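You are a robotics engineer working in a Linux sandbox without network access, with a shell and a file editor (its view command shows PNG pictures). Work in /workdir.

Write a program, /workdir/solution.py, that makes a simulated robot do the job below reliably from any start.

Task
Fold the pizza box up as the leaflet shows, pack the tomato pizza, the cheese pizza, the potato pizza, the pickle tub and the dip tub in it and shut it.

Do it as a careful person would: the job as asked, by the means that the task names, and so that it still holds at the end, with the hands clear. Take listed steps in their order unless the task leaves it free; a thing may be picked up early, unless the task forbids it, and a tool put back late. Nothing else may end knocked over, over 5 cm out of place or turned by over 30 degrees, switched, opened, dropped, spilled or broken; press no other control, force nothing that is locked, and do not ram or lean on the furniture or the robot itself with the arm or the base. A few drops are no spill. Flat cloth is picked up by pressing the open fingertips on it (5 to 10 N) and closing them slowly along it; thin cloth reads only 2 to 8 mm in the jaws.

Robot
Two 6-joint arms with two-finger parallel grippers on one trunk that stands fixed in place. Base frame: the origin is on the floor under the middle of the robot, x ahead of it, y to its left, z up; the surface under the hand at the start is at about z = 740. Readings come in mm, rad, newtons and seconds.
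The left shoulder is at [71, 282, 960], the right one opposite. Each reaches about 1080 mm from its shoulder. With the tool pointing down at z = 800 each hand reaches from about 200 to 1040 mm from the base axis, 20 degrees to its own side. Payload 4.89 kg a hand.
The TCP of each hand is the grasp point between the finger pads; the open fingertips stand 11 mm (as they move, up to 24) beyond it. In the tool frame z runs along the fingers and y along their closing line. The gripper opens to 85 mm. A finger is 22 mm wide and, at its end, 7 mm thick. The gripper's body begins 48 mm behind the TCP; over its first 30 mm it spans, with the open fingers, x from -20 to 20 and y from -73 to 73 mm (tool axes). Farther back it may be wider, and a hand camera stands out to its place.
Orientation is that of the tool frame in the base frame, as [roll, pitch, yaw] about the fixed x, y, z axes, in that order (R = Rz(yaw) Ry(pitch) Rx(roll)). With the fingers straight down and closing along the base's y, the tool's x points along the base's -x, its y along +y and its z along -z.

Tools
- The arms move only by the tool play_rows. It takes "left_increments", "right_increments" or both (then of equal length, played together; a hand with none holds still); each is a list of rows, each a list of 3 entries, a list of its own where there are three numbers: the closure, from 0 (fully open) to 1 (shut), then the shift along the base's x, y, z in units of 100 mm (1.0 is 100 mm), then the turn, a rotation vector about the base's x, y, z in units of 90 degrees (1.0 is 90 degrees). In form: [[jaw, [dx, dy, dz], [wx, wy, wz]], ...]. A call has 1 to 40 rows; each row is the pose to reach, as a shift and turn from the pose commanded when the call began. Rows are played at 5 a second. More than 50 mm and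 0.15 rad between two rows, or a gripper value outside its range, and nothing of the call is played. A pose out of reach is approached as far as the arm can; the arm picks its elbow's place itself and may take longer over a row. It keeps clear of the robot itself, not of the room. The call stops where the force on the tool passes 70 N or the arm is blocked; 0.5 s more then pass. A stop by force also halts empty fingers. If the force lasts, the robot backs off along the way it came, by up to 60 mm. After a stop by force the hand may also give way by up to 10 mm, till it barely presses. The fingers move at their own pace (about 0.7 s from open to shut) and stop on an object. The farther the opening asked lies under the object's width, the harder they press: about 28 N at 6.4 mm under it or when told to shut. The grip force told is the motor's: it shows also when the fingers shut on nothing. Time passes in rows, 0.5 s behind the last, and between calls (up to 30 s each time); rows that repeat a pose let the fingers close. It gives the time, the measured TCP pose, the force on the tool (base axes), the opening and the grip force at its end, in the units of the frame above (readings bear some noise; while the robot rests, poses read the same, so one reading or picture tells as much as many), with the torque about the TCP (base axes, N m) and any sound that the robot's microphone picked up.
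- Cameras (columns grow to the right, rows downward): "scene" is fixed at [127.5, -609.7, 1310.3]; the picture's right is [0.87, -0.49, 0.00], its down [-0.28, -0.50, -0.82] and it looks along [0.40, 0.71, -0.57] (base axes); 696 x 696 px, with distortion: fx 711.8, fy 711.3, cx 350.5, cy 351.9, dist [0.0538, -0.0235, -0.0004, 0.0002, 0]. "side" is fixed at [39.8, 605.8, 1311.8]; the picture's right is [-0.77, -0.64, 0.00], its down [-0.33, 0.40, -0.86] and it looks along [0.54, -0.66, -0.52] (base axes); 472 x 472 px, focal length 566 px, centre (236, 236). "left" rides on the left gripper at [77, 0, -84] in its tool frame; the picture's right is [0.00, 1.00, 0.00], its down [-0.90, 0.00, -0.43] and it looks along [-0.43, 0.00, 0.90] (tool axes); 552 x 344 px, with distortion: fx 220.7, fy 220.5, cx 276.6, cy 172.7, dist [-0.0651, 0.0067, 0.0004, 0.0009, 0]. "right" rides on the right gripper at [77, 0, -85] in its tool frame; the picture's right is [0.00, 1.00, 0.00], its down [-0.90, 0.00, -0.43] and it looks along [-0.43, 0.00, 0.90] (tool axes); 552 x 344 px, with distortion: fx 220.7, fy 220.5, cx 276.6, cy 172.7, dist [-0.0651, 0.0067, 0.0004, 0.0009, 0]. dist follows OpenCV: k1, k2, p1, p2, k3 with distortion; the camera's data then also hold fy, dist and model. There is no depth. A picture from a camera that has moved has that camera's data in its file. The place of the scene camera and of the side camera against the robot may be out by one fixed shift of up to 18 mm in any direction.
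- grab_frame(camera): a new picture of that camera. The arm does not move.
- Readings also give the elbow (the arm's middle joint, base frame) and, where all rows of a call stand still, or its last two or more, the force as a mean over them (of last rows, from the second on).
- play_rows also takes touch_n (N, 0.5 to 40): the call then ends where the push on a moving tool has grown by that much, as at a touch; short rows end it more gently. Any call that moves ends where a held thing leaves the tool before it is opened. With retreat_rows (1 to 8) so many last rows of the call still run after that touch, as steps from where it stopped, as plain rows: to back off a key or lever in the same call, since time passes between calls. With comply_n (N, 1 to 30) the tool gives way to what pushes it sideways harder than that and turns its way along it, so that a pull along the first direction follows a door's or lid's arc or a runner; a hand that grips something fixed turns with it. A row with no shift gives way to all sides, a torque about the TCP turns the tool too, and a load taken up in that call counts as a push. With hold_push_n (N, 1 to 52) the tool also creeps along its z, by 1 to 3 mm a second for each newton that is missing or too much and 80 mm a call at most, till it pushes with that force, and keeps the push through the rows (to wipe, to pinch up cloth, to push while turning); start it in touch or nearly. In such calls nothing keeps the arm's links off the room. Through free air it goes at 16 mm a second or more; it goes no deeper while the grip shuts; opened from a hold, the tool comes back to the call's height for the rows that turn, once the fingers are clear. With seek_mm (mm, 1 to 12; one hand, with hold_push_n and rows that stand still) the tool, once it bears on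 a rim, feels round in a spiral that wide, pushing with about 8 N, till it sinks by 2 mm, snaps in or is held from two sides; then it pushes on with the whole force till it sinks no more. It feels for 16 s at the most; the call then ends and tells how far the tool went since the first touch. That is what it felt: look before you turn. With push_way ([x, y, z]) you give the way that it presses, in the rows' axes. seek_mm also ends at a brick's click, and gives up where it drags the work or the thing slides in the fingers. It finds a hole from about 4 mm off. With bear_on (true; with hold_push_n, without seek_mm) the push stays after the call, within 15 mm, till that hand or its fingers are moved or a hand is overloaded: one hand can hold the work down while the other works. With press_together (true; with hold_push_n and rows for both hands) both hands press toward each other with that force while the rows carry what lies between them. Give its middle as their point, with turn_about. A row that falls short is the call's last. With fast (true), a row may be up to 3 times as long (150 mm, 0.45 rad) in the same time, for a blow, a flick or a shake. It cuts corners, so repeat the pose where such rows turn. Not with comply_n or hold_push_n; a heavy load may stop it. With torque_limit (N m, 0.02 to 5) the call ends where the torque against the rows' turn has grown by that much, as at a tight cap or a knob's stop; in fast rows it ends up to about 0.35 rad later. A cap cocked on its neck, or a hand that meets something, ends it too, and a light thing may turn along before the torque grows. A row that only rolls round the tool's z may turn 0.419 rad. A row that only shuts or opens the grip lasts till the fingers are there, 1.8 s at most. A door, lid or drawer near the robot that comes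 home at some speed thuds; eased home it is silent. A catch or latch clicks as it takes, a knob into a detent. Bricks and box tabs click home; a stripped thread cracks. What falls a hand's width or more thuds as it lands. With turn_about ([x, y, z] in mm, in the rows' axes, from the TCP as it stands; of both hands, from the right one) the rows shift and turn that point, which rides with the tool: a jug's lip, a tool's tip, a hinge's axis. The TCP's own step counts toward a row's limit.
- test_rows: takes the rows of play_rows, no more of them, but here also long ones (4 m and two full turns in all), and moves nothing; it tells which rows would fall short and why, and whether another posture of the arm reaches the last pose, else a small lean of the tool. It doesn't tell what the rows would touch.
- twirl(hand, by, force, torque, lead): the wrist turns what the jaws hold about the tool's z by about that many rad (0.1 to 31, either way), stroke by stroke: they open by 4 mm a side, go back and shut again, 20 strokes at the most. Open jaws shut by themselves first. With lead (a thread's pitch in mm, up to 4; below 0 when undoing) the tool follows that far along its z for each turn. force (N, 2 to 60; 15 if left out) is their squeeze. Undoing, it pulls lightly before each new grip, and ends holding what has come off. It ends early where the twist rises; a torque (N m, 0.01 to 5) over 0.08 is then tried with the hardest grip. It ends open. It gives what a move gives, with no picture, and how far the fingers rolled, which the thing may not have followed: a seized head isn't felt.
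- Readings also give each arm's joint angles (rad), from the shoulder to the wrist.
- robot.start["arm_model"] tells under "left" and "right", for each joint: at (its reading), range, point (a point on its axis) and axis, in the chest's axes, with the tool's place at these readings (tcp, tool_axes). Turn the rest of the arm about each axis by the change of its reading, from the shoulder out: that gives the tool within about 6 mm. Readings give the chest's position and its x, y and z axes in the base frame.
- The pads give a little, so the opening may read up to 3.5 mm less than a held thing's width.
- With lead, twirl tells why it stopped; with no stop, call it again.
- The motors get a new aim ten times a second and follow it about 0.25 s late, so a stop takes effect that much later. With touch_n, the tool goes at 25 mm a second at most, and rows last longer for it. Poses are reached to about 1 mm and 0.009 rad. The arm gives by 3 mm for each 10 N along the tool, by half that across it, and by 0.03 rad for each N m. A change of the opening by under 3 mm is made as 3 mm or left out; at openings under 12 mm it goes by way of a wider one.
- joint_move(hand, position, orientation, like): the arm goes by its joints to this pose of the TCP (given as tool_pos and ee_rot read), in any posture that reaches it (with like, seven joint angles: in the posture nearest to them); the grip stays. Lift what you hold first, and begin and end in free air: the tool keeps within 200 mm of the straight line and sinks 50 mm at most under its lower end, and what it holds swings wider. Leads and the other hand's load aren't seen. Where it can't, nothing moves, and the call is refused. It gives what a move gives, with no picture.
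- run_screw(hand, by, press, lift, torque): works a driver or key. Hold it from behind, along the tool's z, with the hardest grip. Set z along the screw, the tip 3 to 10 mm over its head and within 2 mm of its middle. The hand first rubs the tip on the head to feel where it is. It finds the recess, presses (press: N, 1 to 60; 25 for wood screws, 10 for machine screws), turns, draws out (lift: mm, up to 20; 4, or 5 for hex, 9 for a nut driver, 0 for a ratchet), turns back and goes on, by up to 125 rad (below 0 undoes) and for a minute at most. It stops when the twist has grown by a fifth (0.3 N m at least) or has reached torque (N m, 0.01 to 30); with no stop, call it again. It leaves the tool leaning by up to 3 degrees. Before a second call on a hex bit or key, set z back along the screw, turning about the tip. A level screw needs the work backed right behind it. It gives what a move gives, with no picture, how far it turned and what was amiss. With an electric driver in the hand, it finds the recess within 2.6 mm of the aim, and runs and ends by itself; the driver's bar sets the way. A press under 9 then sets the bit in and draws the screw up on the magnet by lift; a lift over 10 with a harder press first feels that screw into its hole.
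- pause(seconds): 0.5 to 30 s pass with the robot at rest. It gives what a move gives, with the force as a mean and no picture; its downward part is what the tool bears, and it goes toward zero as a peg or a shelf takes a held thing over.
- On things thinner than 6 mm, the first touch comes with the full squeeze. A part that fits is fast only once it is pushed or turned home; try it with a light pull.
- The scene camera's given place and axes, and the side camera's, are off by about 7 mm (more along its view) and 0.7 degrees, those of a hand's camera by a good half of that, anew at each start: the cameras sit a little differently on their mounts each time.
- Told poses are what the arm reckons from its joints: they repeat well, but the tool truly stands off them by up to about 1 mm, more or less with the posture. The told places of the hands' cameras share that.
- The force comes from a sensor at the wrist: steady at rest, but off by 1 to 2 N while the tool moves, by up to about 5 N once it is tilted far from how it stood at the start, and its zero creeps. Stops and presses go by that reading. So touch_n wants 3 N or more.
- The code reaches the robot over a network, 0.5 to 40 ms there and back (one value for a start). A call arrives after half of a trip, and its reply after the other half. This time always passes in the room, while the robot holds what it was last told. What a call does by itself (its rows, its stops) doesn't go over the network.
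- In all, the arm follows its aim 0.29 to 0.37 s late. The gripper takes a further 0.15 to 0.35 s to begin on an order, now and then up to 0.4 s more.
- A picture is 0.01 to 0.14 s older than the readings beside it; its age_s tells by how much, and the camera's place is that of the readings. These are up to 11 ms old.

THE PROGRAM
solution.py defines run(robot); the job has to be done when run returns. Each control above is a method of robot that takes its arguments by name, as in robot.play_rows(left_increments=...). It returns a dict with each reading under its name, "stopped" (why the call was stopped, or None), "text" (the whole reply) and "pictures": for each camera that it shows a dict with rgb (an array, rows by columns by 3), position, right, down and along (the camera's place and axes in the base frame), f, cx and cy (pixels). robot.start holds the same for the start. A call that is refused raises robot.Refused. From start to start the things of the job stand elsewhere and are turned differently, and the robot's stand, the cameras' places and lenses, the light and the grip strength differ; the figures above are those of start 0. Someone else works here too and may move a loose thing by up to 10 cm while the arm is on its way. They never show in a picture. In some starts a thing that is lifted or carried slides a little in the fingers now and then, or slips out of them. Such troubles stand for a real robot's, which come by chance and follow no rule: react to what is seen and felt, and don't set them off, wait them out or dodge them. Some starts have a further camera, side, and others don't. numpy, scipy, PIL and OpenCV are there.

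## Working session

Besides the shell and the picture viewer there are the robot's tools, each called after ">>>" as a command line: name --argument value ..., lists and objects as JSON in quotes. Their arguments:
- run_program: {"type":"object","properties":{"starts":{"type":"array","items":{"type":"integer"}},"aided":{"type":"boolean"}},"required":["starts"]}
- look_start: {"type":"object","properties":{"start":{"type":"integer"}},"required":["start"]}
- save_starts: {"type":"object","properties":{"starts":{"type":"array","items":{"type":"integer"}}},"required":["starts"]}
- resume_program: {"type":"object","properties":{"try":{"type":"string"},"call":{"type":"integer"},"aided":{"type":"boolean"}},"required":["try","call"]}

Start 0 reads:
t: 0.0
left_tool_pos: [522.6, 322.0, 1053.1]
left_ee_rot: [-3.141, -0.002, 3.142]
left_ft_force: [0.0, 0.0, 0.0]
left_torque: [0.0, 0.0, 0.0]
left_width: 85.2
left_grip_force: 0.2
left_joint angles: [-0.079, -0.066, 0.0, 1.866, 1.798, 1.571, -0.079]
left_elbow: [32.0, 410.9, 1384.1]
right_tool_pos: [587.0, -258.4, 1062.9]
right_ee_rot: [3.14, 0.0, 3.141]
right_ft_force: [0.0, 0.0, 0.0]
right_torque: [0.0, 0.0, 0.0]
right_width: 85.2
right_grip_force: 0.1
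right_joint angles: [0.051, 0.119, 0.0, 1.651, 1.768, 1.569, 0.051]
right_elbow: [110.0, -410.2, 1381.9]
chest position: [-0.1, 0.1, 960.2]
chest axes: [[1.0, 0.0, 0.0], [0.0, 1.0, 0.0], [0.0, 0.0, 1.0]]
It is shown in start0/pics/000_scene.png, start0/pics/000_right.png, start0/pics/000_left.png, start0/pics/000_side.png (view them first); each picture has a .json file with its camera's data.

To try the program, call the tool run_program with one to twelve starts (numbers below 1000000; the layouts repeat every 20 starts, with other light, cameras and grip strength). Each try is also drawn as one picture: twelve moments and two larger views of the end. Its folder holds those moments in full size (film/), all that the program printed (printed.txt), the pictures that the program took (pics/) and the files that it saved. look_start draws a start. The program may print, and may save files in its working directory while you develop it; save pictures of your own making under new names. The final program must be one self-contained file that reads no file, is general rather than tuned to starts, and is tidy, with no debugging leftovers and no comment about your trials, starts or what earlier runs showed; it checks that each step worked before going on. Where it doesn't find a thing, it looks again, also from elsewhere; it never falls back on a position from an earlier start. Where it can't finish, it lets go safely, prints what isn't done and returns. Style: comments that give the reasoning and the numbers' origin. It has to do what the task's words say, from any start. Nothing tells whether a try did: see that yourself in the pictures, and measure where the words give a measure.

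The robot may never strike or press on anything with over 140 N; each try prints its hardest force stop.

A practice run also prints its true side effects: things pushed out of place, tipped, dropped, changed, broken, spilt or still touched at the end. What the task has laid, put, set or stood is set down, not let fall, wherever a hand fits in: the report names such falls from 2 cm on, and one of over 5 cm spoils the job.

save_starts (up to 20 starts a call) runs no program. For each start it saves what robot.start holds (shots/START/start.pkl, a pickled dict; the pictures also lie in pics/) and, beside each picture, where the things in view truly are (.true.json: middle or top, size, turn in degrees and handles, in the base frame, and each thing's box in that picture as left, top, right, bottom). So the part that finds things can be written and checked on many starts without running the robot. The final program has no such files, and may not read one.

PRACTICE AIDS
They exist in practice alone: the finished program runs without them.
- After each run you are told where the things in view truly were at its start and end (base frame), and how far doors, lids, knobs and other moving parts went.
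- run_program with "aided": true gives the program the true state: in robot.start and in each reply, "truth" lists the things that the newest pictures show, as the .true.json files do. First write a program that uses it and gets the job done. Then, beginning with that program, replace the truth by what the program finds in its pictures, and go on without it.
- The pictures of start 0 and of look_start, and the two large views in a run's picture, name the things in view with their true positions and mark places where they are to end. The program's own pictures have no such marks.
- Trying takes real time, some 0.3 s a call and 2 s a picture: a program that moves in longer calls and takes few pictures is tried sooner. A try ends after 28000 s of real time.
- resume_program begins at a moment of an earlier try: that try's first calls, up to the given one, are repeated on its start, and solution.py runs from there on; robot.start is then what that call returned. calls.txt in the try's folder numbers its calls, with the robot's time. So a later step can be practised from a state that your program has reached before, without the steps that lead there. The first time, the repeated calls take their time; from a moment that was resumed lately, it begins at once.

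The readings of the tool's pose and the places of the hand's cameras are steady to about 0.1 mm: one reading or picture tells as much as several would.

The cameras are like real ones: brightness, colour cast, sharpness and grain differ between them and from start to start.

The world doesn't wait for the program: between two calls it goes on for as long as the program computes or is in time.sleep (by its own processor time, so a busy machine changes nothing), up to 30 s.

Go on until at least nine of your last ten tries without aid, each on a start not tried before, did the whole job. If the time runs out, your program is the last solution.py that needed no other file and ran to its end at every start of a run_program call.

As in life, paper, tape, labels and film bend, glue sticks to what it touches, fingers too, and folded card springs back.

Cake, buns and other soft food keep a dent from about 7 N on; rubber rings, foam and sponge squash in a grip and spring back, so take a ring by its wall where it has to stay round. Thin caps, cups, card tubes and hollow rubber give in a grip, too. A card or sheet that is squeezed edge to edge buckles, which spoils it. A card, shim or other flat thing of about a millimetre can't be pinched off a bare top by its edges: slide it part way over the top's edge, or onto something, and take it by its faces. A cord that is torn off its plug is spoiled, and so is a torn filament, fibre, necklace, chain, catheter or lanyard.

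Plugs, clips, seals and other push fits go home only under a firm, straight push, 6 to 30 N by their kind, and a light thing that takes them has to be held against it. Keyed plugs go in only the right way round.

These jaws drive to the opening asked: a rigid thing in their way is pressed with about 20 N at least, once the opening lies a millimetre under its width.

```bash
cd /workdir; ls -laR . | head -50; for f in start0/pics/*.json; do echo $f; cat $f; echo; done; nproc; free -g; python3 -V; pip list 2>/dev/null
```

```text
.:
total 16
drwxr-xr-x  4 agent agent 4096 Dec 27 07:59 .
drwxr-xr-x 22 root  root  4096 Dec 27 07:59 ..
drwxr-xr-x  2 agent agent 4096 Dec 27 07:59 pics
drwxr-xr-x  3 agent agent 4096 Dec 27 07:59 start0

./pics:
total 8
drwxr-xr-x 2 agent agent 4096 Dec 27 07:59 .
drwxr-xr-x 4 agent agent 4096 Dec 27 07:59 ..

./start0:
total 12
drwxr-xr-x 3 agent agent 4096 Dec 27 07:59 .
drwxr-xr-x 4 agent agent 4096 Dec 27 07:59 ..
drwxr-xr-x 2 agent agent 4096 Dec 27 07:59 pics

./start0/pics:
total 1776
drwxr-xr-x 2 agent agent   4096 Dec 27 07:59 .
drwxr-xr-x 3 agent agent   4096 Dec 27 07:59 ..
-rw-r--r-- 1 agent agent    272 Jan  1  1970 000_left.json
-rw-r--r-- 1 agent agent 301567 Jan  1  1970 000_left.png
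-rw-r--r-- 1 agent agent    271 Jan  1  1970 000_right.json
-rw-r--r-- 1 agent agent 333364 Jan  1  1970 000_right.png
-rw-r--r-- 1 agent agent    276 Jan  1  1970 000_scene.json
-rw-r--r-- 1 agent agent 762696 Jan  1  1970 000_scene.png
-rw-r--r-- 1 agent agent    195 Jan  1  1970 000_side.json
-rw-r--r-- 1 agent agent 385449 Jan  1  1970 000_side.png
start0/pics/000_left.json
{"position": [446.7, 322.9, 1137.9], "right": [0.0018, 1.0, -0.0002], "down": [0.9033, -0.0015, 0.4289], "along": [0.4289, -0.0009, -0.9033], "f": 220.7, "cx": 276.6, "cy": 172.7, "fy": 220.5, "dist": [-0.0651, 0.0067, 0.0004, 0.0009, 0], "model": "radial", "age_s": 0.14}
start0/pics/000_right.json
{"position": [510.2, -259.5, 1148.6], "right": [0.0012, 1.0, 0.001], "down": [0.9029, -0.0015, 0.4299], "along": [0.4299, 0.0004, -0.9029], "f": 220.7, "cx": 276.6, "cy": 172.7, "fy": 220.5, "dist": [-0.0651, 0.0067, 0.0004, 0.0009, 0], "model": "radial", "age_s": 0.121}
start0/pics/000_scene.json
{"position": [127.5, -609.7, 1310.3], "right": [0.8698, -0.4934, 0.0], "down": [-0.2823, -0.4976, -0.8202], "along": [0.4047, 0.7134, -0.5721], "f": 711.8, "cx": 350.5, "cy": 351.9, "fy": 711.3, "dist": [0.0538, -0.0235, -0.0004, 0.0002, 0], "model": "radial", "age_s": 0.133}
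start0/pics/000_side.json
{"position": [39.8, 605.8, 1311.8], "right": [-0.7719, -0.6357, 0.0], "down": [-0.3274, 0.3975, -0.8572], "along": [0.5449, -0.6617, -0.515], "f": 566.0, "cx": 236.0, "cy": 236.0, "age_s": 0.134}
2
               total        used        free      shared  buff/cache   available
Mem:               3           0           3           0           0           3
Swap:              0           0           0
Python 3.13.15
```

View /workdir/start0/pics/000_scene.png

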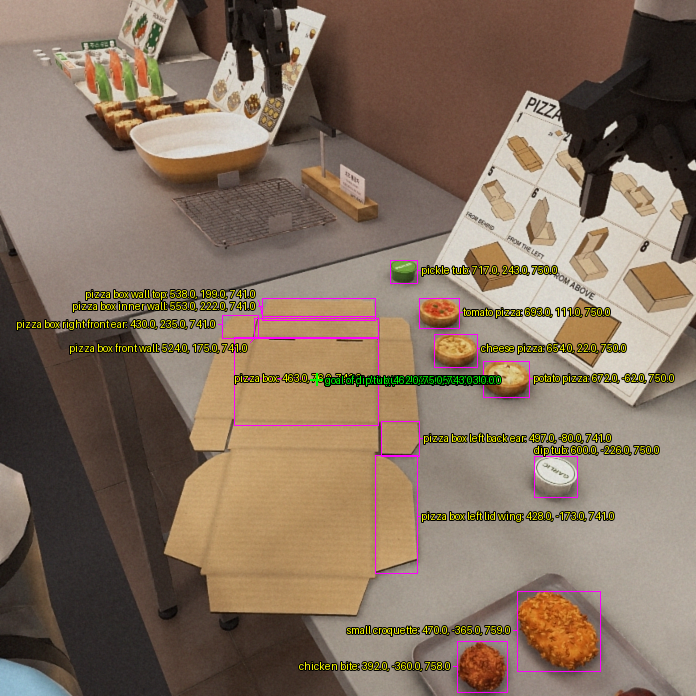

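View /workdir/start0/pics/000_right.png

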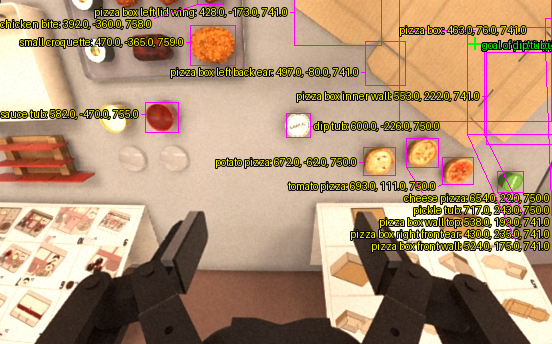

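View /workdir/start0/pics/000_left.png

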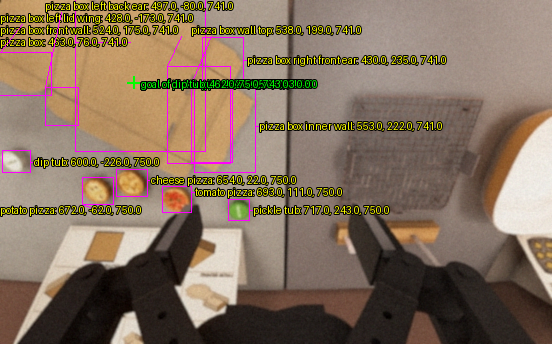

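View /workdir/start0/pics/000_side.png

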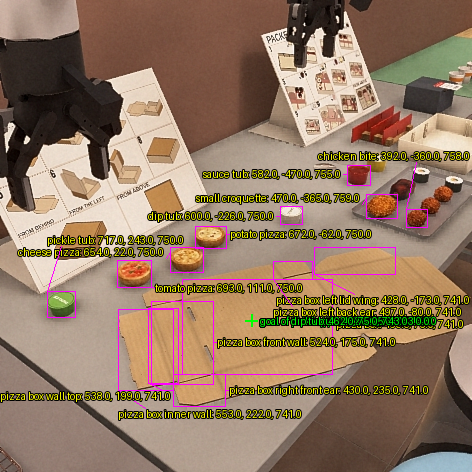

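>>> save_starts --starts '[0,1,2,3,4,5,6,7,8,9,10,11,12,13,14,15,16,17,18,19]'

```text
shots/0: start.pkl, pics/000_scene.true.json, pics/000_right.true.json, pics/000_left.true.json, pics/000_side.true.json
shots/1: start.pkl, pics/000_scene.true.json, pics/000_right.true.json, pics/000_left.true.json, pics/000_side.true.json
shots/2: start.pkl, pics/000_scene.true.json, pics/000_right.true.json, pics/000_left.true.json, pics/000_side.true.json
shots/3: start.pkl, pics/000_scene.true.json, pics/000_right.true.json, pics/000_left.true.json, pics/000_side.true.json
shots/4: start.pkl, pics/000_scene.true.json, pics/000_right.true.json, pics/000_left.true.json, pics/000_side.true.json
shots/5: start.pkl, pics/000_scene.true.json, pics/000_right.true.json, pics/000_left.true.json, pics/000_side.true.json
shots/6: start.pkl, pics/000_scene.true.json, pics/000_right.true.json, pics/000_left.true.json, pics/000_side.true.json
shots/7: start.pkl, pics/000_scene.true.json, pics/000_right.true.json, pics/000_left.true.json, pics/000_side.true.json
shots/8: start.pkl, pics/000_scene.true.json, pics/000_right.true.json, pics/000_left.true.json, pics/000_side.true.json
shots/9: start.pkl, pics/000_scene.true.json, pics/000_right.true.json, pics/000_left.true.json, pics/000_side.true.json
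shots/10: start.pkl, pics/000_scene.true.json, pics/000_right.true.json, pics/000_left.true.json, pics/000_side.true.json
shots/11: start.pkl, pics/000_scene.true.json, pics/000_right.true.json, pics/000_left.true.json, pics/000_side.true.json
shots/12: start.pkl, pics/000_scene.true.json, pics/000_right.true.json, pics/000_left.true.json, pics/000_side.true.json
shots/13: start.pkl, pics/000_scene.true.json, pics/000_right.true.json, pics/000_left.true.json, pics/000_side.true.json
shots/14: start.pkl, pics/000_scene.true.json, pics/000_right.true.json, pics/000_left.true.json, pics/000_side.true.json
shots/15: start.pkl, pics/000_scene.true.json, pics/000_right.true.json, pics/000_left.true.json, pics/000_side.true.json
shots/16: start.pkl, pics/000_scene.true.json, pics/000_right.true.json, pics/000_left.true.json, pics/000_side.true.json
shots/17: start.pkl, pics/000_scene.true.json, pics/000_right.true.json, pics/000_left.true.json, pics/000_side.true.json
shots/18: start.pkl, pics/000_scene.true.json, pics/000_right.true.json, pics/000_left.true.json, pics/000_side.true.json
shots/19: start.pkl, pics/000_scene.true.json, pics/000_right.true.json, pics/000_left.true.json, pics/000_side.true.json
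```

```bash
cd /workdir; ls shots/0 shots/0/pics; cat shots/0/pics/000_scene.true.json; echo; python3 -c "
import pickle
d=pickle.load(open('shots/0/start.pkl','rb'))
for k,v in d.items():
    if k=='pictures':
        for c,p in v.items(): print(c,{a:(b.shape if a=='rgb' else b) for a,b in p.items()})
    else: print(k,v)
"
```

```text
shots/0:
pics
start.pkl

shots/0/pics:
000_left.json
000_left.png
000_left.true.json
000_right.json
000_right.png
000_right.true.json
000_scene.json
000_scene.png
000_scene.true.json
000_side.json
000_side.png
000_side.true.json
{"time_s": 0.0, "things": [{"name": "pizza box", "centre": [463.0, 76.0, 741.0], "size": [173.0, 183.0, 3.0], "yaw": 148.0, "tilt": 0, "foot_top_z": [740.0, 743.0], "box": [234, 337, 378, 425]}, {"name": "tomato pizza", "centre": [693.0, 111.0, 750.0], "size": [58.0, 58.0, 20.0], "yaw": 94.0, "tilt": 0, "foot_top_z": [740.0, 760.0], "box": [419, 298, 459, 328]}, {"name": "pizza box inside", "top": [462.0, 75.0, 743.0], "size": [146.0, 146.0], "yaw": 148.0}, {"name": "cheese pizza", "centre": [654.0, 22.0, 750.0], "size": [58.0, 58.0, 20.0], "yaw": 177.0, "tilt": 0, "foot_top_z": [740.0, 760.0], "box": [434, 334, 477, 367]}, {"name": "potato pizza", "centre": [672.0, -62.0, 750.0], "size": [58.0, 58.0, 20.0], "yaw": 176.0, "tilt": 0, "foot_top_z": [740.0, 760.0], "box": [483, 361, 529, 397]}, {"name": "pickle tub", "centre": [717.0, 243.0, 750.0], "size": [44.0, 44.0, 21.0], "yaw": 5.0, "tilt": 0, "foot_top_z": [740.0, 761.0], "box": [390, 260, 417, 283]}, {"name": "dip tub", "centre": [600.0, -226.0, 750.0], "size": [44.0, 44.0, 21.0], "yaw": 106.0, "tilt": 0, "foot_top_z": [740.0, 761.0], "box": [534, 456, 577, 497]}, {"name": "pizza box inner wall", "centre": [553.0, 222.0, 741.0], "handles": [[561.0, 236.0, 741.0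]], "moves": "turns", "axis": [0.85, -0.52, 0.0], "pivot": [540.0, 202.0, 741.0], "now": 0.0, "shut_open": [90.0, 0.0], "box": [262, 298, 375, 318]}, {"name": "pizza box wall top", "centre": [538.0, 199.0, 741.0], "moves": "turns", "axis": [0.85, -0.52, 0.0], "pivot": [536.0, 196.0, 741.0], "now": -0.0, "shut_open": [90.0, 0.0], "box": [262, 316, 375, 320]}, {"name": "pizza box right front ear", "centre": [430.0, 235.0, 741.0], "handles": [[445.0, 252.0, 741.0]], "moves": "turns", "axis": [0.85, -0.52, 0.0], "pivot": [414.0, 210.0, 741.0], "now": -0.0, "shut_open": [90.0, 0.0], "box": [222, 315, 258, 338]}, {"name": "pizza box front wall", "centre": [524.0, 175.0, 741.0], "moves": "turns", "axis": [0.85, -0.52, 0.0], "pivot": [511.0, 154.0, 741.0], "now": -0.0, "shut_open": [90.0, 0.0], "box": [254, 318, 378, 338]}, {"name": "small croquette", "centre": [470.0, -365.0, 759.0], "size": [67.0, 46.0, 30.0], "yaw": -90.0, "tilt": 0, "foot_top_z": [744.0, 774.0], "box": [517, 591, 600, 671]}, {"name": "pizza box left lid wing", "centre": [428.0, -173.0, 741.0], "handles": [[434.0, -190.0, 741.0]], "moves": "turns", "axis": [-0.52, -0.85, 0.0], "pivot": [413.0, -160.0, 741.0], "now": 0.0, "shut_open": [90.0, 0.0], "box": [375, 455, 417, 573]}, {"name": "sauce tub", "centre": [582.0, -470.0, 755.0], "size": [50.0, 50.0, 30.0], "yaw": -90.0, "tilt": 0, "foot_top_z": [740.0, 770.0]}, {"name": "chicken bite", "centre": [392.0, -360.0, 758.0], "size": [32.0, 34.0, 28.0], "yaw": -90.0, "tilt": 0, "foot_top_z": [744.0, 772.0], "box": [457, 641, 507, 692]}, {"name": "pizza box left back ear", "centre": [497.0, -80.0, 741.0], "handles": [[477.0, -93.0, 741.0]], "moves": "turns", "axis": [-0.85, 0.52, 0.0], "pivot": [512.0, -57.0, 741.0], "now": 0.0, "shut_open": [90.0, 0.0], "box": [381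, 421, 419, 456]}]}
stopped None
text t: 0.0
left_tool_pos: [522.6, 322.0, 1053.1]
left_ee_rot: [-3.141, -0.002, 3.142]
left_ft_force: [0.0, 0.0, 0.0]
left_torque: [0.0, 0.0, 0.0]
left_width: 85.2
left_grip_force: 0.2
left_joint angles: [-0.079, -0.066, 0.0, 1.866, 1.798, 1.571, -0.079]
left_elbow: [32.0, 410.9, 1384.1]
right_tool_pos: [587.0, -258.4, 1062.9]
right_ee_rot: [3.14, 0.0, 3.141]
right_ft_force: [0.0, 0.0, 0.0]
right_torque: [0.0, 0.0, 0.0]
right_width: 85.2
right_grip_force: 0.1
right_joint angles: [0.051, 0.119, 0.0, 1.651, 1.768, 1.569, 0.051]
right_elbow: [110.0, -410.2, 1381.9]
chest position: [-0.1, 0.1, 960.2]
chest axes: [[1.0, 0.0, 0.0], [0.0, 1.0, 0.0], [0.0, 0.0, 1.0]]
t 0.0
left_tool_pos [522.6, 322.0, 1053.1]
left_ee_rot [-3.141, -0.002, 3.142]
left_ft_force [0.0, 0.0, 0.0]
left_torque [0.0, 0.0, 0.0]
left_width 85.2
left_grip_force 0.2
left_joint angles [-0.079, -0.066, 0.0, 1.866, 1.798, 1.571, -0.079]
left_elbow [32.0, 410.9, 1384.1]
right_tool_pos [587.0, -258.4, 1062.9]
right_ee_rot [3.14, 0.0, 3.141]
right_ft_force [0.0, 0.0, 0.0]
right_torque [0.0, 0.0, 0.0]
right_width 85.2
right_grip_force 0.1
right_joint angles [0.051, 0.119, 0.0, 1.651, 1.768, 1.569, 0.051]
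right_elbow [110.0, -410.2, 1381.9]
chest position [-0.1, 0.1, 960.2]
chest axes [[1.0, 0.0, 0.0], [0.0, 1.0, 0.0], [0.0, 0.0, 1.0]]
scene {'position': array([ 127.5, -609.7, 1310.3]), 'right': array([ 0.8698, -0.4934,  0.    ]), 'down': array([-0.2823, -0.4976, -0.8202]), 'along': array([ 0.4047,  0.7134, -0.5721]), 'f': 711.8, 'cx': 350.5, 'cy': 351.9, 'fy': 711.3, 'dist': array([ 0.0538, -0.0235, -0.0004,  0.0002,  0.    ]), 'model': 'radial', 'age_s': 0.133, 'rgb': (696, 696, 3)}
right {'position': array([ 510.2, -259.5, 1148.6]), 'right': array([0.0012, 1.    , 0.001 ]), 'down': array([ 0.9029, -0.0015,  0.4299]), 'along': array([ 4.299e-01,  4.000e-04, -9.029e-01]), 'f': 220.7, 'cx': 276.6, 'cy': 172.7, 'fy': 220.5, 'dist': array([-0.0651,  0.0067,  0.0004,  0.0009,  0.    ]), 'model': 'radial', 'age_s': 0.121, 'rgb': (344, 552, 3)}
left {'position': array([ 446.7,  322.9, 1137.9]), 'right': array([ 1.8e-03,  1.0e+00, -2.0e-04]), 'down': array([ 0.9033, -0.0015,  0.4289]), 'along': array([ 4.289e-01, -9.000e-04, -9.033e-01]), 'f': 220.7, 'cx': 276.6, 'cy': 172.7, 'fy': 220.5, 'dist': array([-0.0651,  0.0067,  0.0004,  0.0009,  0.    ]), 'model': 'radial', 'age_s': 0.14, 'rgb': (344, 552, 3)}
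side {'position': array([  39.8,  605.8, 1311.8]), 'right': array([-0.7719, -0.6357,  0.    ]), 'down': array([-0.3274,  0.3975, -0.8572]), 'along': array([ 0.5449, -0.6617, -0.515 ]), 'f': 566.0, 'cx': 236.0, 'cy': 236.0, 'age_s': 0.134, 'rgb': (472, 472, 3)}
arm_model {'left': {'at': [-0.07837, -0.0665, 0.0, 1.86558, 1.79821, 1.5708, -0.07906], 'range': [[-2.96706, 2.96706], [-1.65806, 1.95477], [0.0, 0.0], [0.03491, 2.86234], [-1.15192, 4.76475], [-2.96706, 2.96706], [-3.05433, 3.05433]], 'point': [[60.0, 420.0, 0.0], [70.8, 282.4, 0.0], [70.8, 282.4, 0.0], [32.4, 410.8, 424.1], [413.1, 440.7, 335.3], [423.0, 314.1, 335.3], [522.6, 321.9, 235.2]], 'axis': [[0.0, 0.0, -1.0], [-0.0782, 0.9969, 0.0], [0.0, 0.0, 0.0], [-0.0782, 0.9969, 0.0], [0.0782, -0.9969, 0.0], [0.9969, 0.0782, -0.001], [0.001, 0.0002, 1.0]], 'slides': [False, False, False, False, False, False, False], 'tcp': [522.5, 321.9, 93.2], 'tool_axes': [[-1.0, 0.0007, 0.001], [0.0007, 1.0, -0.0002], [-0.001, -0.0002, -1.0]]}, 'right': {'at': [0.05149, 0.11833, 0.0, 1.65021, 1.76854, 1.56975, 0.05131], 'range': [[-2.96706, 2.96706], [-1.65806, 1.95477], [0.0, 0.0], [0.03491, 2.86234], [-1.15192, 4.76475], [-2.96706, 2.96706], [-3.05433, 3.05433]], 'point': [[60.0, -420.0, 0.0], [52.9, -282.2, 0.0], [52.9, -282.2, 0.0], [109.7, -410.4, 422.0], [493.6, -390.7, 345.0], [487.0, -263.8, 345.0], [586.9, -258.6, 245.0]], 'axis': [[0.0, 0.0, 1.0], [-0.0514, 0.9987, 0.0], [0.0, 0.0, 0.0], [-0.0514, 0.9987, 0.0], [0.0514, -0.9987, 0.0], [-0.9987, -0.0514, -0.0001], [0.0, 0.001, -1.0]], 'slides': [False, False, False, False, False, False, False], 'tcp': [586.9, -258.5, 103.0], 'tool_axes': [[-1.0, -0.0001, 0.0], [-0.0001, 1.0, 0.001], [0.0, 0.001, -1.0]]}}
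```

```bash
cd /workdir
python3 -c "
import json,glob,pickle
for s in range(20):
    T={}
    for f in glob.glob(f'shots/{s}/pics/*.true.json'):
        for t in json.load(open(f))['things']: T[t['name']]=t
    d=pickle.load(open(f'shots/{s}/start.pkl','rb'))
    b=T['pizza box']
    print(s,b['centre'],b['size'],b['yaw'],[ (n[:3],[int(v) for v in T[n]['centre'][:2]],int(T[n]['size'][0]),int(T[n]['size'][2])) for n in ['tomato pizza','cheese pizza','potato pizza','pickle tub','dip tub'] if n in T], 'side' in d)
    if s in (0,):
        for n,t in T.items():
            if 'box' in n: print(t)
al=set()
for f in glob.glob('shots/*/pics/*.true.json'):
    for t in json.load(open(f))['things']: al.add(t['name'])
print(sorted(al))
"
python3 -c "
from PIL import Image
W=Image.new('RGB',(5*400,4*400))
for s in range(20):
    W.paste(Image.open(f'/workdir/shots/{s}/pics/000_scene.png').resize((400,400)),((s%5)*400,(s//5)*400))
W.save('/tmp/all.png')
"
```

```text
0 [463.0, 76.0, 741.0] [173.0, 183.0, 3.0] 148.0 [('tom', [693, 111], 58, 20), ('che', [654, 22], 58, 20), ('pot', [672, -62], 58, 20), ('pic', [717, 243], 44, 21), ('dip', [600, -226], 44, 21)] False
{'name': 'pizza box', 'centre': [463.0, 76.0, 741.0], 'size': [173.0, 183.0, 3.0], 'yaw': 148.0, 'tilt': 0, 'foot_top_z': [740.0, 743.0], 'box': [75, -2, 205, 151]}
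{'name': 'pizza box inside', 'top': [462.0, 75.0, 743.0], 'size': [146.0, 146.0], 'yaw': 148.0}
{'name': 'pizza box inner wall', 'centre': [553.0, 222.0, 741.0], 'handles': [[561.0, 236.0, 741.0]], 'moves': 'turns', 'axis': [0.85, -0.52, 0.0], 'pivot': [540.0, 202.0, 741.0], 'now': 0.0, 'shut_open': [90.0, 0.0], 'box': [194, 85, 255, 172]}
{'name': 'pizza box wall top', 'centre': [538.0, 199.0, 741.0], 'moves': 'turns', 'axis': [0.85, -0.52, 0.0], 'pivot': [536.0, 196.0, 741.0], 'now': -0.0, 'shut_open': [90.0, 0.0], 'box': [191, 84, 232, 162]}
{'name': 'pizza box right front ear', 'centre': [430.0, 235.0, 741.0], 'handles': [[445.0, 252.0, 741.0]], 'moves': 'turns', 'axis': [0.85, -0.52, 0.0], 'pivot': [414.0, 210.0, 741.0], 'now': -0.0, 'shut_open': [90.0, 0.0], 'box': [202, 37, 243, 82]}
{'name': 'pizza box front wall', 'centre': [524.0, 175.0, 741.0], 'moves': 'turns', 'axis': [0.85, -0.52, 0.0], 'pivot': [511.0, 154.0, 741.0], 'now': -0.0, 'shut_open': [90.0, 0.0], 'box': [167, 66, 230, 163]}
{'name': 'pizza box left lid wing', 'centre': [428.0, -173.0, 741.0], 'handles': [[434.0, -190.0, 741.0]], 'moves': 'turns', 'axis': [-0.52, -0.85, 0.0], 'pivot': [413.0, -160.0, 741.0], 'now': 0.0, 'shut_open': [90.0, 0.0], 'box': [-6, 52, 51, 95]}
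{'name': 'pizza box left back ear', 'centre': [497.0, -80.0, 741.0], 'handles': [[477.0, -93.0, 741.0]], 'moves': 'turns', 'axis': [-0.85, 0.52, 0.0], 'pivot': [512.0, -57.0, 741.0], 'now': 0.0, 'shut_open': [90.0, 0.0], 'box': [45, 87, 78, 125]}
1 [446.0, 108.0, 741.0] [173.0, 183.0, 3.0] -175.0 [('tom', [715, 140], 58, 20), ('che', [709, 32], 58, 20), ('pot', [713, -93], 58, 20), ('pic', [677, 241], 44, 21), ('dip', [715, -184], 44, 21)] False
2 [527.0, 181.0, 741.0] [173.0, 183.0, 3.0] -173.0 [('tom', [766, 62], 58, 20), ('che', [736, 246], 58, 20), ('pot', [774, -49], 58, 20), ('pic', [722, 147], 44, 21), ('dip', [645, -249], 44, 21)] False
3 [550.0, -67.0, 741.0] [173.0, 183.0, 3.0] 174.0 [('tom', [810, 116], 58, 20), ('che', [818, -146], 58, 20), ('pot', [691, -403], 58, 20), ('pic', [789, -29], 44, 21), ('dip', [799, -314], 44, 21)] False
4 [573.0, 74.0, 741.0] [173.0, 183.0, 3.0] -179.0 [('tom', [774, 33], 58, 20), ('che', [790, -258], 58, 20), ('pot', [772, 156], 58, 20), ('pic', [729, 255], 44, 21), ('dip', [765, -143], 44, 21)] False
5 [507.0, 94.0, 741.0] [173.0, 183.0, 3.0] -165.0 [('tom', [696, 180], 58, 20), ('che', [676, 277], 58, 20), ('pot', [772, -50], 58, 20), ('pic', [744, 32], 44, 21), ('dip', [745, -145], 44, 21)] False
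6 [509.0, 21.0, 741.0] [173.0, 183.0, 3.0] -170.0 [('tom', [765, 108], 58, 20), ('che', [728, -128], 58, 20), ('pot', [749, -263], 58, 20), ('pic', [718, -27], 44, 21), ('dip', [611, -397], 44, 21)] False
7 [486.0, 135.0, 741.0] [173.0, 183.0, 3.0] -156.0 [('tom', [719, 156], 58, 20), ('che', [759, 45], 58, 20), ('pot', [760, -153], 58, 20), ('pic', [747, 258], 44, 21), ('dip', [684, -278], 44, 21)] False
8 [503.0, 153.0, 741.0] [173.0, 183.0, 3.0] 175.0 [('tom', [727, 132], 58, 20), ('che', [672, 30], 58, 20), ('pot', [696, -85], 58, 20), ('pic', [732, 279], 44, 21), ('dip', [702, -190], 44, 21)] False
9 [501.0, 154.0, 741.0] [173.0, 183.0, 3.0] 171.0 [('tom', [749, 274], 58, 20), ('che', [762, -55], 58, 20), ('pot', [711, 175], 58, 20), ('pic', [723, 94], 44, 21), ('dip', [668, -258], 44, 21)] False
10 [441.0, 62.0, 741.0] [173.0, 183.0, 3.0] 163.0 [('tom', [674, 168], 58, 20), ('che', [676, 74], 58, 20), ('pot', [710, -73], 58, 20), ('pic', [763, 280], 44, 21), ('dip', [590, -176], 44, 21)] False
11 [424.0, 160.0, 741.0] [173.0, 183.0, 3.0] 7.0 [('tom', [699, 132], 58, 20), ('che', [646, 26], 58, 20), ('pot', [597, -68], 58, 20), ('pic', [720, 227], 44, 21), ('dip', [650, -208], 44, 21)] False
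12 [580.0, 45.0, 741.0] [173.0, 183.0, 3.0] 167.0 [('tom', [831, 68], 58, 20), ('che', [799, -13], 58, 20), ('pot', [813, -101], 58, 20), ('pic', [802, 156], 44, 21), ('dip', [726, -241], 44, 21)] False
13 [459.0, -48.0, 741.0] [173.0, 183.0, 3.0] 159.0 [('tom', [697, 52], 58, 20), ('che', [726, -78], 58, 20), ('pot', [694, -168], 58, 20), ('pic', [696, 156], 44, 21), ('dip', [603, -250], 44, 21)] False
14 [473.0, 56.0, 741.0] [173.0, 183.0, 3.0] 167.0 [('tom', [705, 110], 58, 20), ('che', [724, -20], 58, 20), ('pot', [654, -103], 58, 20), ('pic', [649, 231], 44, 21), ('dip', [622, -209], 44, 21)] False
15 [532.0, 122.0, 741.0] [173.0, 183.0, 3.0] 159.0 [('tom', [729, 100], 58, 20), ('che', [713, -89], 58, 20), ('pot', [754, -239], 58, 20), ('pic', [754, 218], 44, 21), ('dip', [791, -134], 44, 21)] False
16 [473.0, 3.0, 741.0] [173.0, 183.0, 3.0] 175.0 [('tom', [749, 117], 58, 20), ('che', [781, -15], 58, 20), ('pot', [751, -121], 58, 20), ('pic', [793, 213], 44, 21), ('dip', [774, -252], 44, 21)] False
17 [539.0, -31.0, 741.0] [173.0, 183.0, 3.0] 151.0 [('tom', [762, 76], 58, 20), ('che', [772, -31], 58, 20), ('pot', [756, -135], 58, 20), ('pic', [700, 183], 44, 21), ('dip', [662, -303], 44, 21)] False
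18 [425.0, 13.0, 741.0] [173.0, 183.0, 3.0] -172.0 [('tom', [654, 37], 58, 20), ('che', [772, 215], 58, 20), ('pot', [660, -104], 58, 20), ('pic', [670, 165], 44, 21), ('dip', [665, -192], 44, 21)] False
19 [526.0, 68.0, 741.0] [173.0, 183.0, 3.0] -172.0 [('tom', [735, 172], 58, 20), ('che', [799, 72], 58, 20), ('pot', [797, -24], 58, 20), ('pic', [748, 293], 44, 21), ('dip', [741, -189], 44, 21)] False
['card holder', 'cheese pizza', 'cheese potato price card', 'chicken bite', 'dip tub', 'glazed rib', 'leaflet', 'pickle tub', 'pizza box', 'pizza box back wall', 'pizza box front wall', 'pizza box inner wall', 'pizza box inside', 'pizza box left back ear', 'pizza box left front ear', 'pizza box left lid wing', 'pizza box left side', 'pizza box lid', 'pizza box lid flap', 'pizza box right back ear', 'pizza box right front ear', 'pizza box right lid wing', 'pizza box right side', 'pizza box wall top', 'potato pizza', 'potato rack', 'sauce tub', 'slotted block', 'small croquette', 'tomato pizza']
```

View /tmp/all.png

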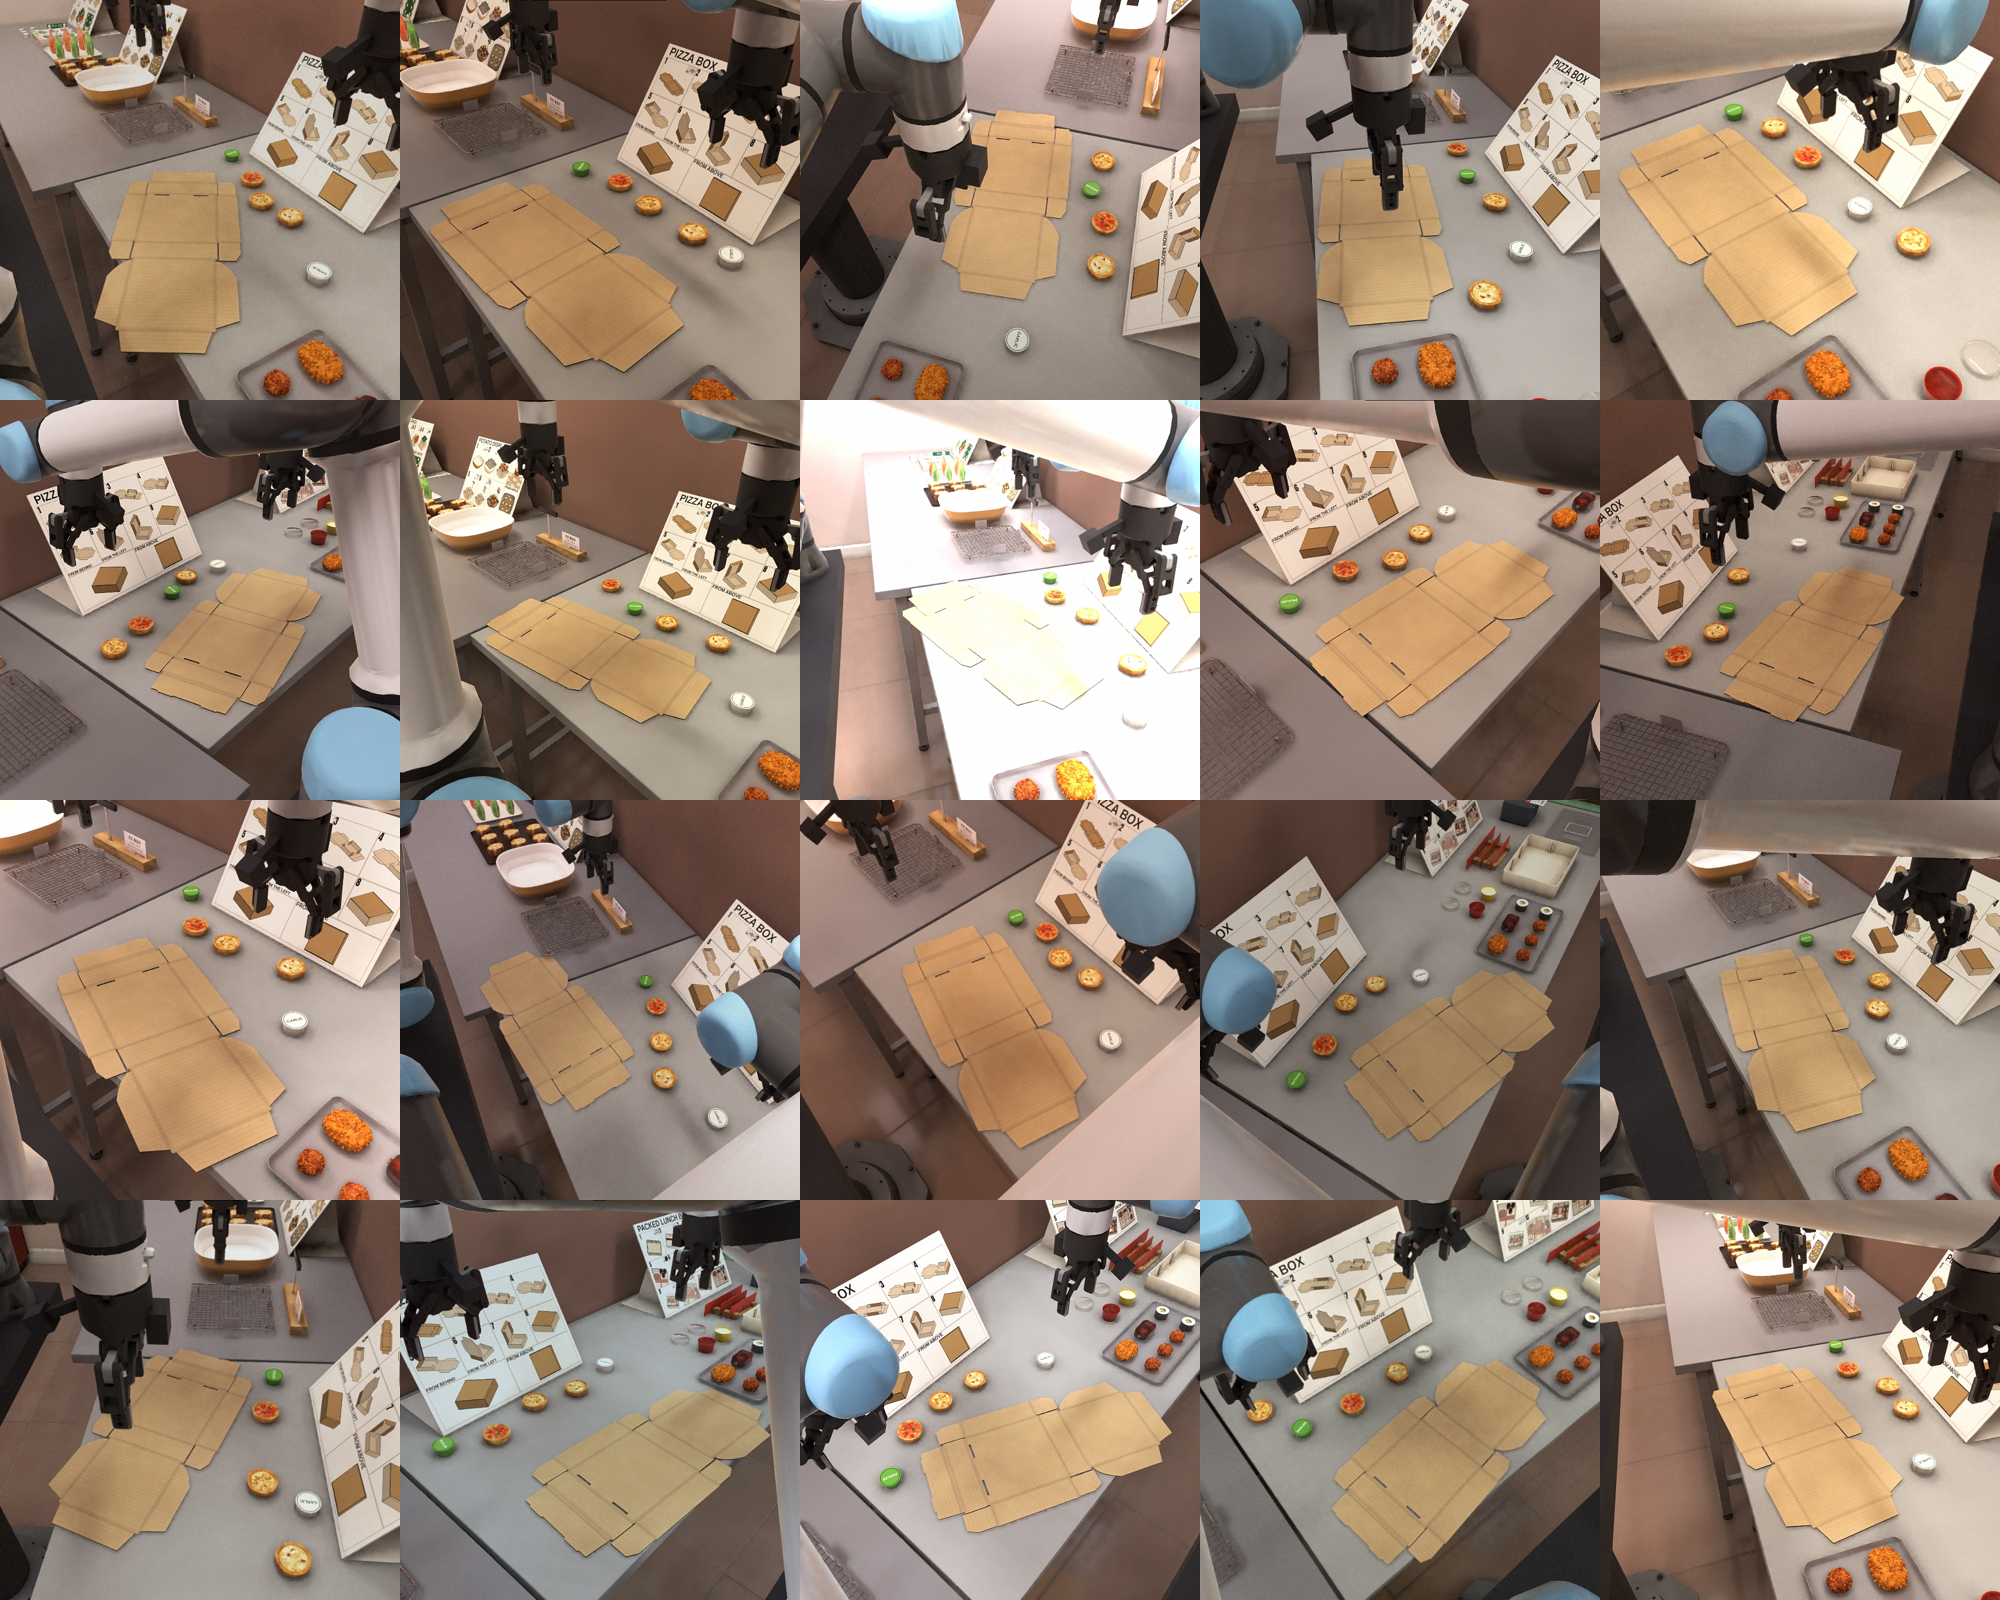

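```bash
cd /workdir; python3 -c "
import json,glob,pickle,numpy as np,collections
A=collections.defaultdict(list)
for s in range(20):
    T={}
    for f in glob.glob(f'shots/{s}/pics/*.true.json'):
        for t in json.load(open(f))['things']: T[t['name']]=t
    b=T['pizza box']; y=np.radians(b['yaw']); R=np.array([[np.cos(y),np.sin(y),0],[-np.sin(y),np.cos(y),0],[0,0,1]]); c=np.array(b['centre'])
    for n,t in T.items():
        if 'pivot' in t:
            A[n].append(np.r_[R@(t['centre']-c),R@(t['pivot']-c),R@t['axis'],R@(t['handles'][0]-c) if 'handles' in t else [0,0,0],t['now'],t['shut_open']])
        if n=='pizza box inside': A[n].append(R@(t['top']-c))
    if 'leaflet' in T: print(s,T['leaflet'])
    d=pickle.load(open(f'shots/{s}/start.pkl','rb')); print(s,list(d['pictures']),d['left_tool_pos'],d['right_tool_pos'],d['pictures']['scene']['position'],d['pictures']['scene']['rgb'].shape,d['pictures']['left']['rgb'].shape,d['pictures']['left']['f'],d['chest position'],b['foot_top_z'])
np.set_printoptions(precision=1,suppress=True,linewidth=200)
for n,v in A.items(): print(n,len(v),np.mean(v,0))
"
```

```text
0 ['scene', 'right', 'left', 'side'] [522.6, 322.0, 1053.1] [587.0, -258.4, 1062.9] [ 127.5 -609.7 1310.3] (696, 696, 3) (344, 552, 3) 220.7 [-0.1, 0.1, 960.2] [740.0, 743.0]
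1 ['scene', 'right', 'left', 'side'] [595.6, 287.2, 988.0] [652.8, -202.6, 1009.0] [ 120.8 -568.1 1325. ] (696, 696, 3) (344, 552, 3) 220.7 [0.1, 0.0, 960.3] [740.0, 743.0]
2 ['scene', 'right', 'left', 'side'] [666.8, 359.4, 1012.8] [525.3, -196.2, 1074.2] [ 695.9 -468.7 1528.1] (696, 696, 3) (344, 552, 3) 220.7 [0.1, 0.0, 960.0] [740.0, 743.0]
3 ['scene', 'right', 'left', 'side'] [546.0, 127.9, 1074.6] [523.1, -355.1, 978.3] [ 451.8 -838.7 1296.1] (696, 696, 3) (344, 552, 3) 220.7 [-0.1, -0.1, 960.1] [740.0, 743.0]
4 ['scene', 'right', 'left', 'side'] [615.7, 338.9, 989.0] [672.6, -194.3, 1010.0] [ 272.4 -607.9 1419. ] (696, 696, 3) (344, 552, 3) 220.7 [0.1, 0.0, 960.1] [740.0, 743.0]
5 ['scene', 'right', 'left', 'side'] [675.2, 303.1, 997.2] [546.5, -124.4, 983.1] [ -70.3  823.1 1462.9] (696, 696, 3) (344, 552, 3) 220.7 [-0.1, -0.2, 960.0] [740.0, 743.0]
6 ['scene', 'right', 'left', 'side'] [547.6, 120.1, 1063.0] [567.5, -366.8, 1046.5] [  30.9 -590.6 1334.1] (696, 696, 3) (344, 552, 3) 220.7 [0.1, -0.1, 960.0] [740.0, 743.0]
7 ['scene', 'right', 'left', 'side'] [669.5, 288.9, 1011.8] [661.3, -228.1, 987.8] [ 309.  -694.2 1314.4] (696, 696, 3) (344, 552, 3) 220.7 [0.0, -0.3, 959.9] [740.0, 743.0]
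8 ['scene', 'right', 'left', 'side'] [643.4, 341.0, 1063.8] [524.4, -198.8, 985.6] [ 116.1  582.6 1408.4] (696, 696, 3) (344, 552, 3) 220.7 [-0.1, -0.0, 960.2] [740.0, 743.0]
9 ['scene', 'right', 'left', 'side'] [580.3, 303.5, 1074.0] [576.6, -173.5, 1071.3] [ 208.2  977.7 1524.5] (696, 696, 3) (344, 552, 3) 220.7 [0.1, -0.1, 959.9] [740.0, 743.0]
10 ['scene', 'right', 'left', 'side'] [511.3, 331.0, 1000.4] [535.3, -166.7, 993.4] [  39.6 -525.4 1365.6] (696, 696, 3) (344, 552, 3) 220.7 [-0.0, -0.1, 960.0] [740.0, 743.0]
11 {'name': 'leaflet', 'centre': [884.0, -21.0, 873.0], 'size': [420.0, 193.0, 265.0], 'yaw': -90.0, 'tilt': 0, 'foot_top_z': [740.0, 1005.0], 'box': [-8, 196, 144, 360]}
11 ['scene', 'right', 'left', 'side'] [667.6, 453.6, 974.7] [629.0, -210.0, 1003.3] [ 251.6 -372.7 1593.9] (696, 696, 3) (344, 552, 3) 220.7 [-0.1, 0.2, 960.1] [740.0, 743.0]
12 ['scene', 'right', 'left', 'side'] [514.3, 223.6, 1039.1] [668.7, -280.2, 1079.7] [ 300.8 -376.3 1547.8] (696, 696, 3) (344, 552, 3) 220.7 [0.0, -0.0, 960.2] [740.0, 743.0]
13 ['scene', 'right', 'left', 'side'] [684.4, 235.5, 1018.6] [681.4, -328.4, 1049.9] [ 296.7  381.  1569.9] (696, 696, 3) (344, 552, 3) 220.7 [0.1, -0.0, 960.1] [740.0, 743.0]
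14 ['scene', 'right', 'left', 'side'] [618.4, 338.6, 1019.0] [590.6, -217.9, 1035.6] [ 192.2 -569.  1379.3] (696, 696, 3) (344, 552, 3) 220.7 [0.0, 0.1, 960.0] [740.0, 743.0]
15 ['scene', 'right', 'left', 'side'] [618.9, 365.5, 993.0] [518.7, -212.1, 1080.2] [ 627.8 -625.4 1441.5] (696, 696, 3) (344, 552, 3) 220.7 [0.2, 0.0, 960.0] [740.0, 743.0]
16 ['scene', 'right', 'left', 'side'] [661.2, 225.9, 1039.2] [565.5, -296.3, 997.4] [  98.4  520.8 1342.9] (696, 696, 3) (344, 552, 3) 220.7 [0.0, -0.0, 959.9] [740.0, 743.0]
17 ['scene', 'right', 'left', 'side'] [615.5, 238.0, 1044.9] [574.7, -261.7, 1015.0] [ 212.8  349.5 1543.8] (696, 696, 3) (344, 552, 3) 220.7 [0.1, -0.0, 960.0] [740.0, 743.0]
18 {'name': 'leaflet', 'centre': [834.0, -78.0, 873.0], 'size': [420.0, 193.0, 265.0], 'yaw': -90.0, 'tilt': 0, 'foot_top_z': [740.0, 1005.0], 'box': [-8, 191, 247, 364]}
18 ['scene', 'right', 'left', 'side'] [573.4, 202.6, 1056.4] [672.8, -189.8, 1028.9] [ 144.3  298.4 1602.3] (696, 696, 3) (344, 552, 3) 220.7 [-0.0, -0.0, 960.1] [740.0, 743.0]
19 ['scene', 'right', 'left', 'side'] [617.9, 281.0, 995.1] [675.8, -279.7, 1035.1] [ 334.8 -630.1 1335. ] (696, 696, 3) (344, 552, 3) 220.7 [-0.1, 0.1, 960.1] [740.0, 743.0]
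pizza box inside 20 [-0.1  1.7  2. ]
pizza box inner wall 14 [  -0.1 -171.7    0.    -0.  -147.4    0.    -1.    -0.     0.    -0.  -187.6    0.     0.    90.     0. ]
pizza box wall top 14 [   0.  -144.3    0.    -0.1 -140.5    0.    -1.    -0.     0.     0.     0.     0.     0.    90.     0. ]
pizza box right front ear 3 [ 110.8 -118.     0.   111.9  -88.6    0.    -1.    -0.     0.   106.7 -140.3    0.     0.    90.     0. ]
pizza box front wall 11 [  -0.3 -116.2    0.    -0.3  -91.6    0.    -1.    -0.     0.     0.     0.     0.     0.    90.     0. ]
pizza box left lid wing 17 [-101.3  230.3    0.   -82.1  227.2    0.    -0.     1.     0.  -115.2  241.7    0.     0.    90.     0. ]
pizza box left back ear 12 [-111.2  115.5    0.  -111.9   87.8    0.     1.     0.     0.  -101.6  136.4    0.     0.    90.     0. ]
pizza box left front ear 15 [-111.1 -117.6    0.  -111.7  -88.2    0.    -1.    -0.     0.  -101.1 -140.4    0.     0.    90.     0. ]
pizza box left side 10 [-111.4    0.1    0.   -86.4    0.1    0.     0.     1.     0.     0.     0.     0.     0.    90.     0. ]
pizza box lid flap 13 [ -0.1 333.7   0.    0.  313.5   0.    1.   -0.    0.   -0.  346.7   0.    0.   90.    0. ]
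pizza box lid 13 [ -0.  227.2   0.    0.  140.7   0.    1.   -0.    0.    0.    0.    0.    0.   90.    0. ]
pizza box right lid wing 5 [101.  230.6   0.   81.9 227.    0.   -0.   -1.    0.  114.8 241.9   0.    0.   90.    0. ]
pizza box back wall 6 [ -0.2 116.5   0.   -0.1  91.8   0.    1.    0.    0.    0.    0.    0.    0.   90.    0. ]
pizza box right back ear 3 [110.5 115.7   0.  111.6  88.4   0.    1.    0.    0.  106.3 137.    0.    0.   90.    0. ]
pizza box right side 1 [111.1  -1.    0.   86.3  -0.6   0.   -0.   -1.    0.    0.    0.    0.    0.   90.    0. ]
```

```bash
cd /workdir; mkdir -p dev; cat > dev/lib0.py <<'E'
import numpy as np, cv2, json, time
from scipy.spatial.transform import Rotation as Rot
DOWN=np.diag([-1.,1.,-1.])
def rot(axis,deg): 
    a=np.array(axis,float); return Rot.from_rotvec(a/np.linalg.norm(a)*np.radians(deg)).as_matrix()
class Bot:
    def __init__(s,robot):
        s.r=robot; s.last=robot.start
        s.p={h:np.array(robot.start[h+'_tool_pos'],float) for h in('left','right')}
        s.R={h:Rot.from_euler('xyz',robot.start[h+'_ee_rot']).as_matrix() for h in('left','right')}
        s.j={h:1-robot.start[h+'_width']/85 if robot.start[h+'_width']<84 else 0. for h in('left','right')}
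    def go(s,h,p=None,R=None,j=None,step=45,ang=.14,**kw):
        p=s.p[h] if p is None else np.array(p,float); R=s.R[h] if R is None else R; j=s.j[h] if j is None else j
        d=p-s.p[h]; w=Rot.from_matrix(R@s.R[h].T).as_rotvec()
        n=max(1,int(np.ceil(max(np.linalg.norm(d)/step,np.linalg.norm(w)/ang))))
        rows=[[float(j),list(d*k/n/100),list(w*k/n/(np.pi/2))] for k in range(1,n+1)]
        s.last=s.r.play_rows(**{h+'_increments':rows},**kw)
        s.p[h]=p; s.R[h]=R; s.j[h]=j
        return s.last
E
cat dev/lib0.py > solution.py; cat >> solution.py <<'E'
def run(robot):
    b=Bot(robot)
    print(json.dumps(robot.start.get('truth')))
    b.go('left',[500,450,1080])
    for i,(p,pit) in enumerate([([700,20,960],30),([760,-70,900],30),([760,100,900],30),([800,-70,980],30),([800,100,980],30)]):
        R=rot([0,1,0],-pit)@DOWN
        t=time.time()
        r=b.go('right',p,R)
        print(r['text'],list(r),list(r['pictures']),time.time()-t)
        r=robot.grab_frame(camera='right')
        print(r['text'],list(r),time.time()-t)
        if i==0: break
    R=rot([0,1,0],25.5)@DOWN
    b.go('right',[600,0,1050],DOWN)
    for p in ([330,-20,950],[400,80,900]):
        b.go('right',p,R)
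        r=robot.grab_frame(camera='right')
        print(r['text'])
    print(json.dumps(r.get('truth')))
E
```

```text
(no output)
```

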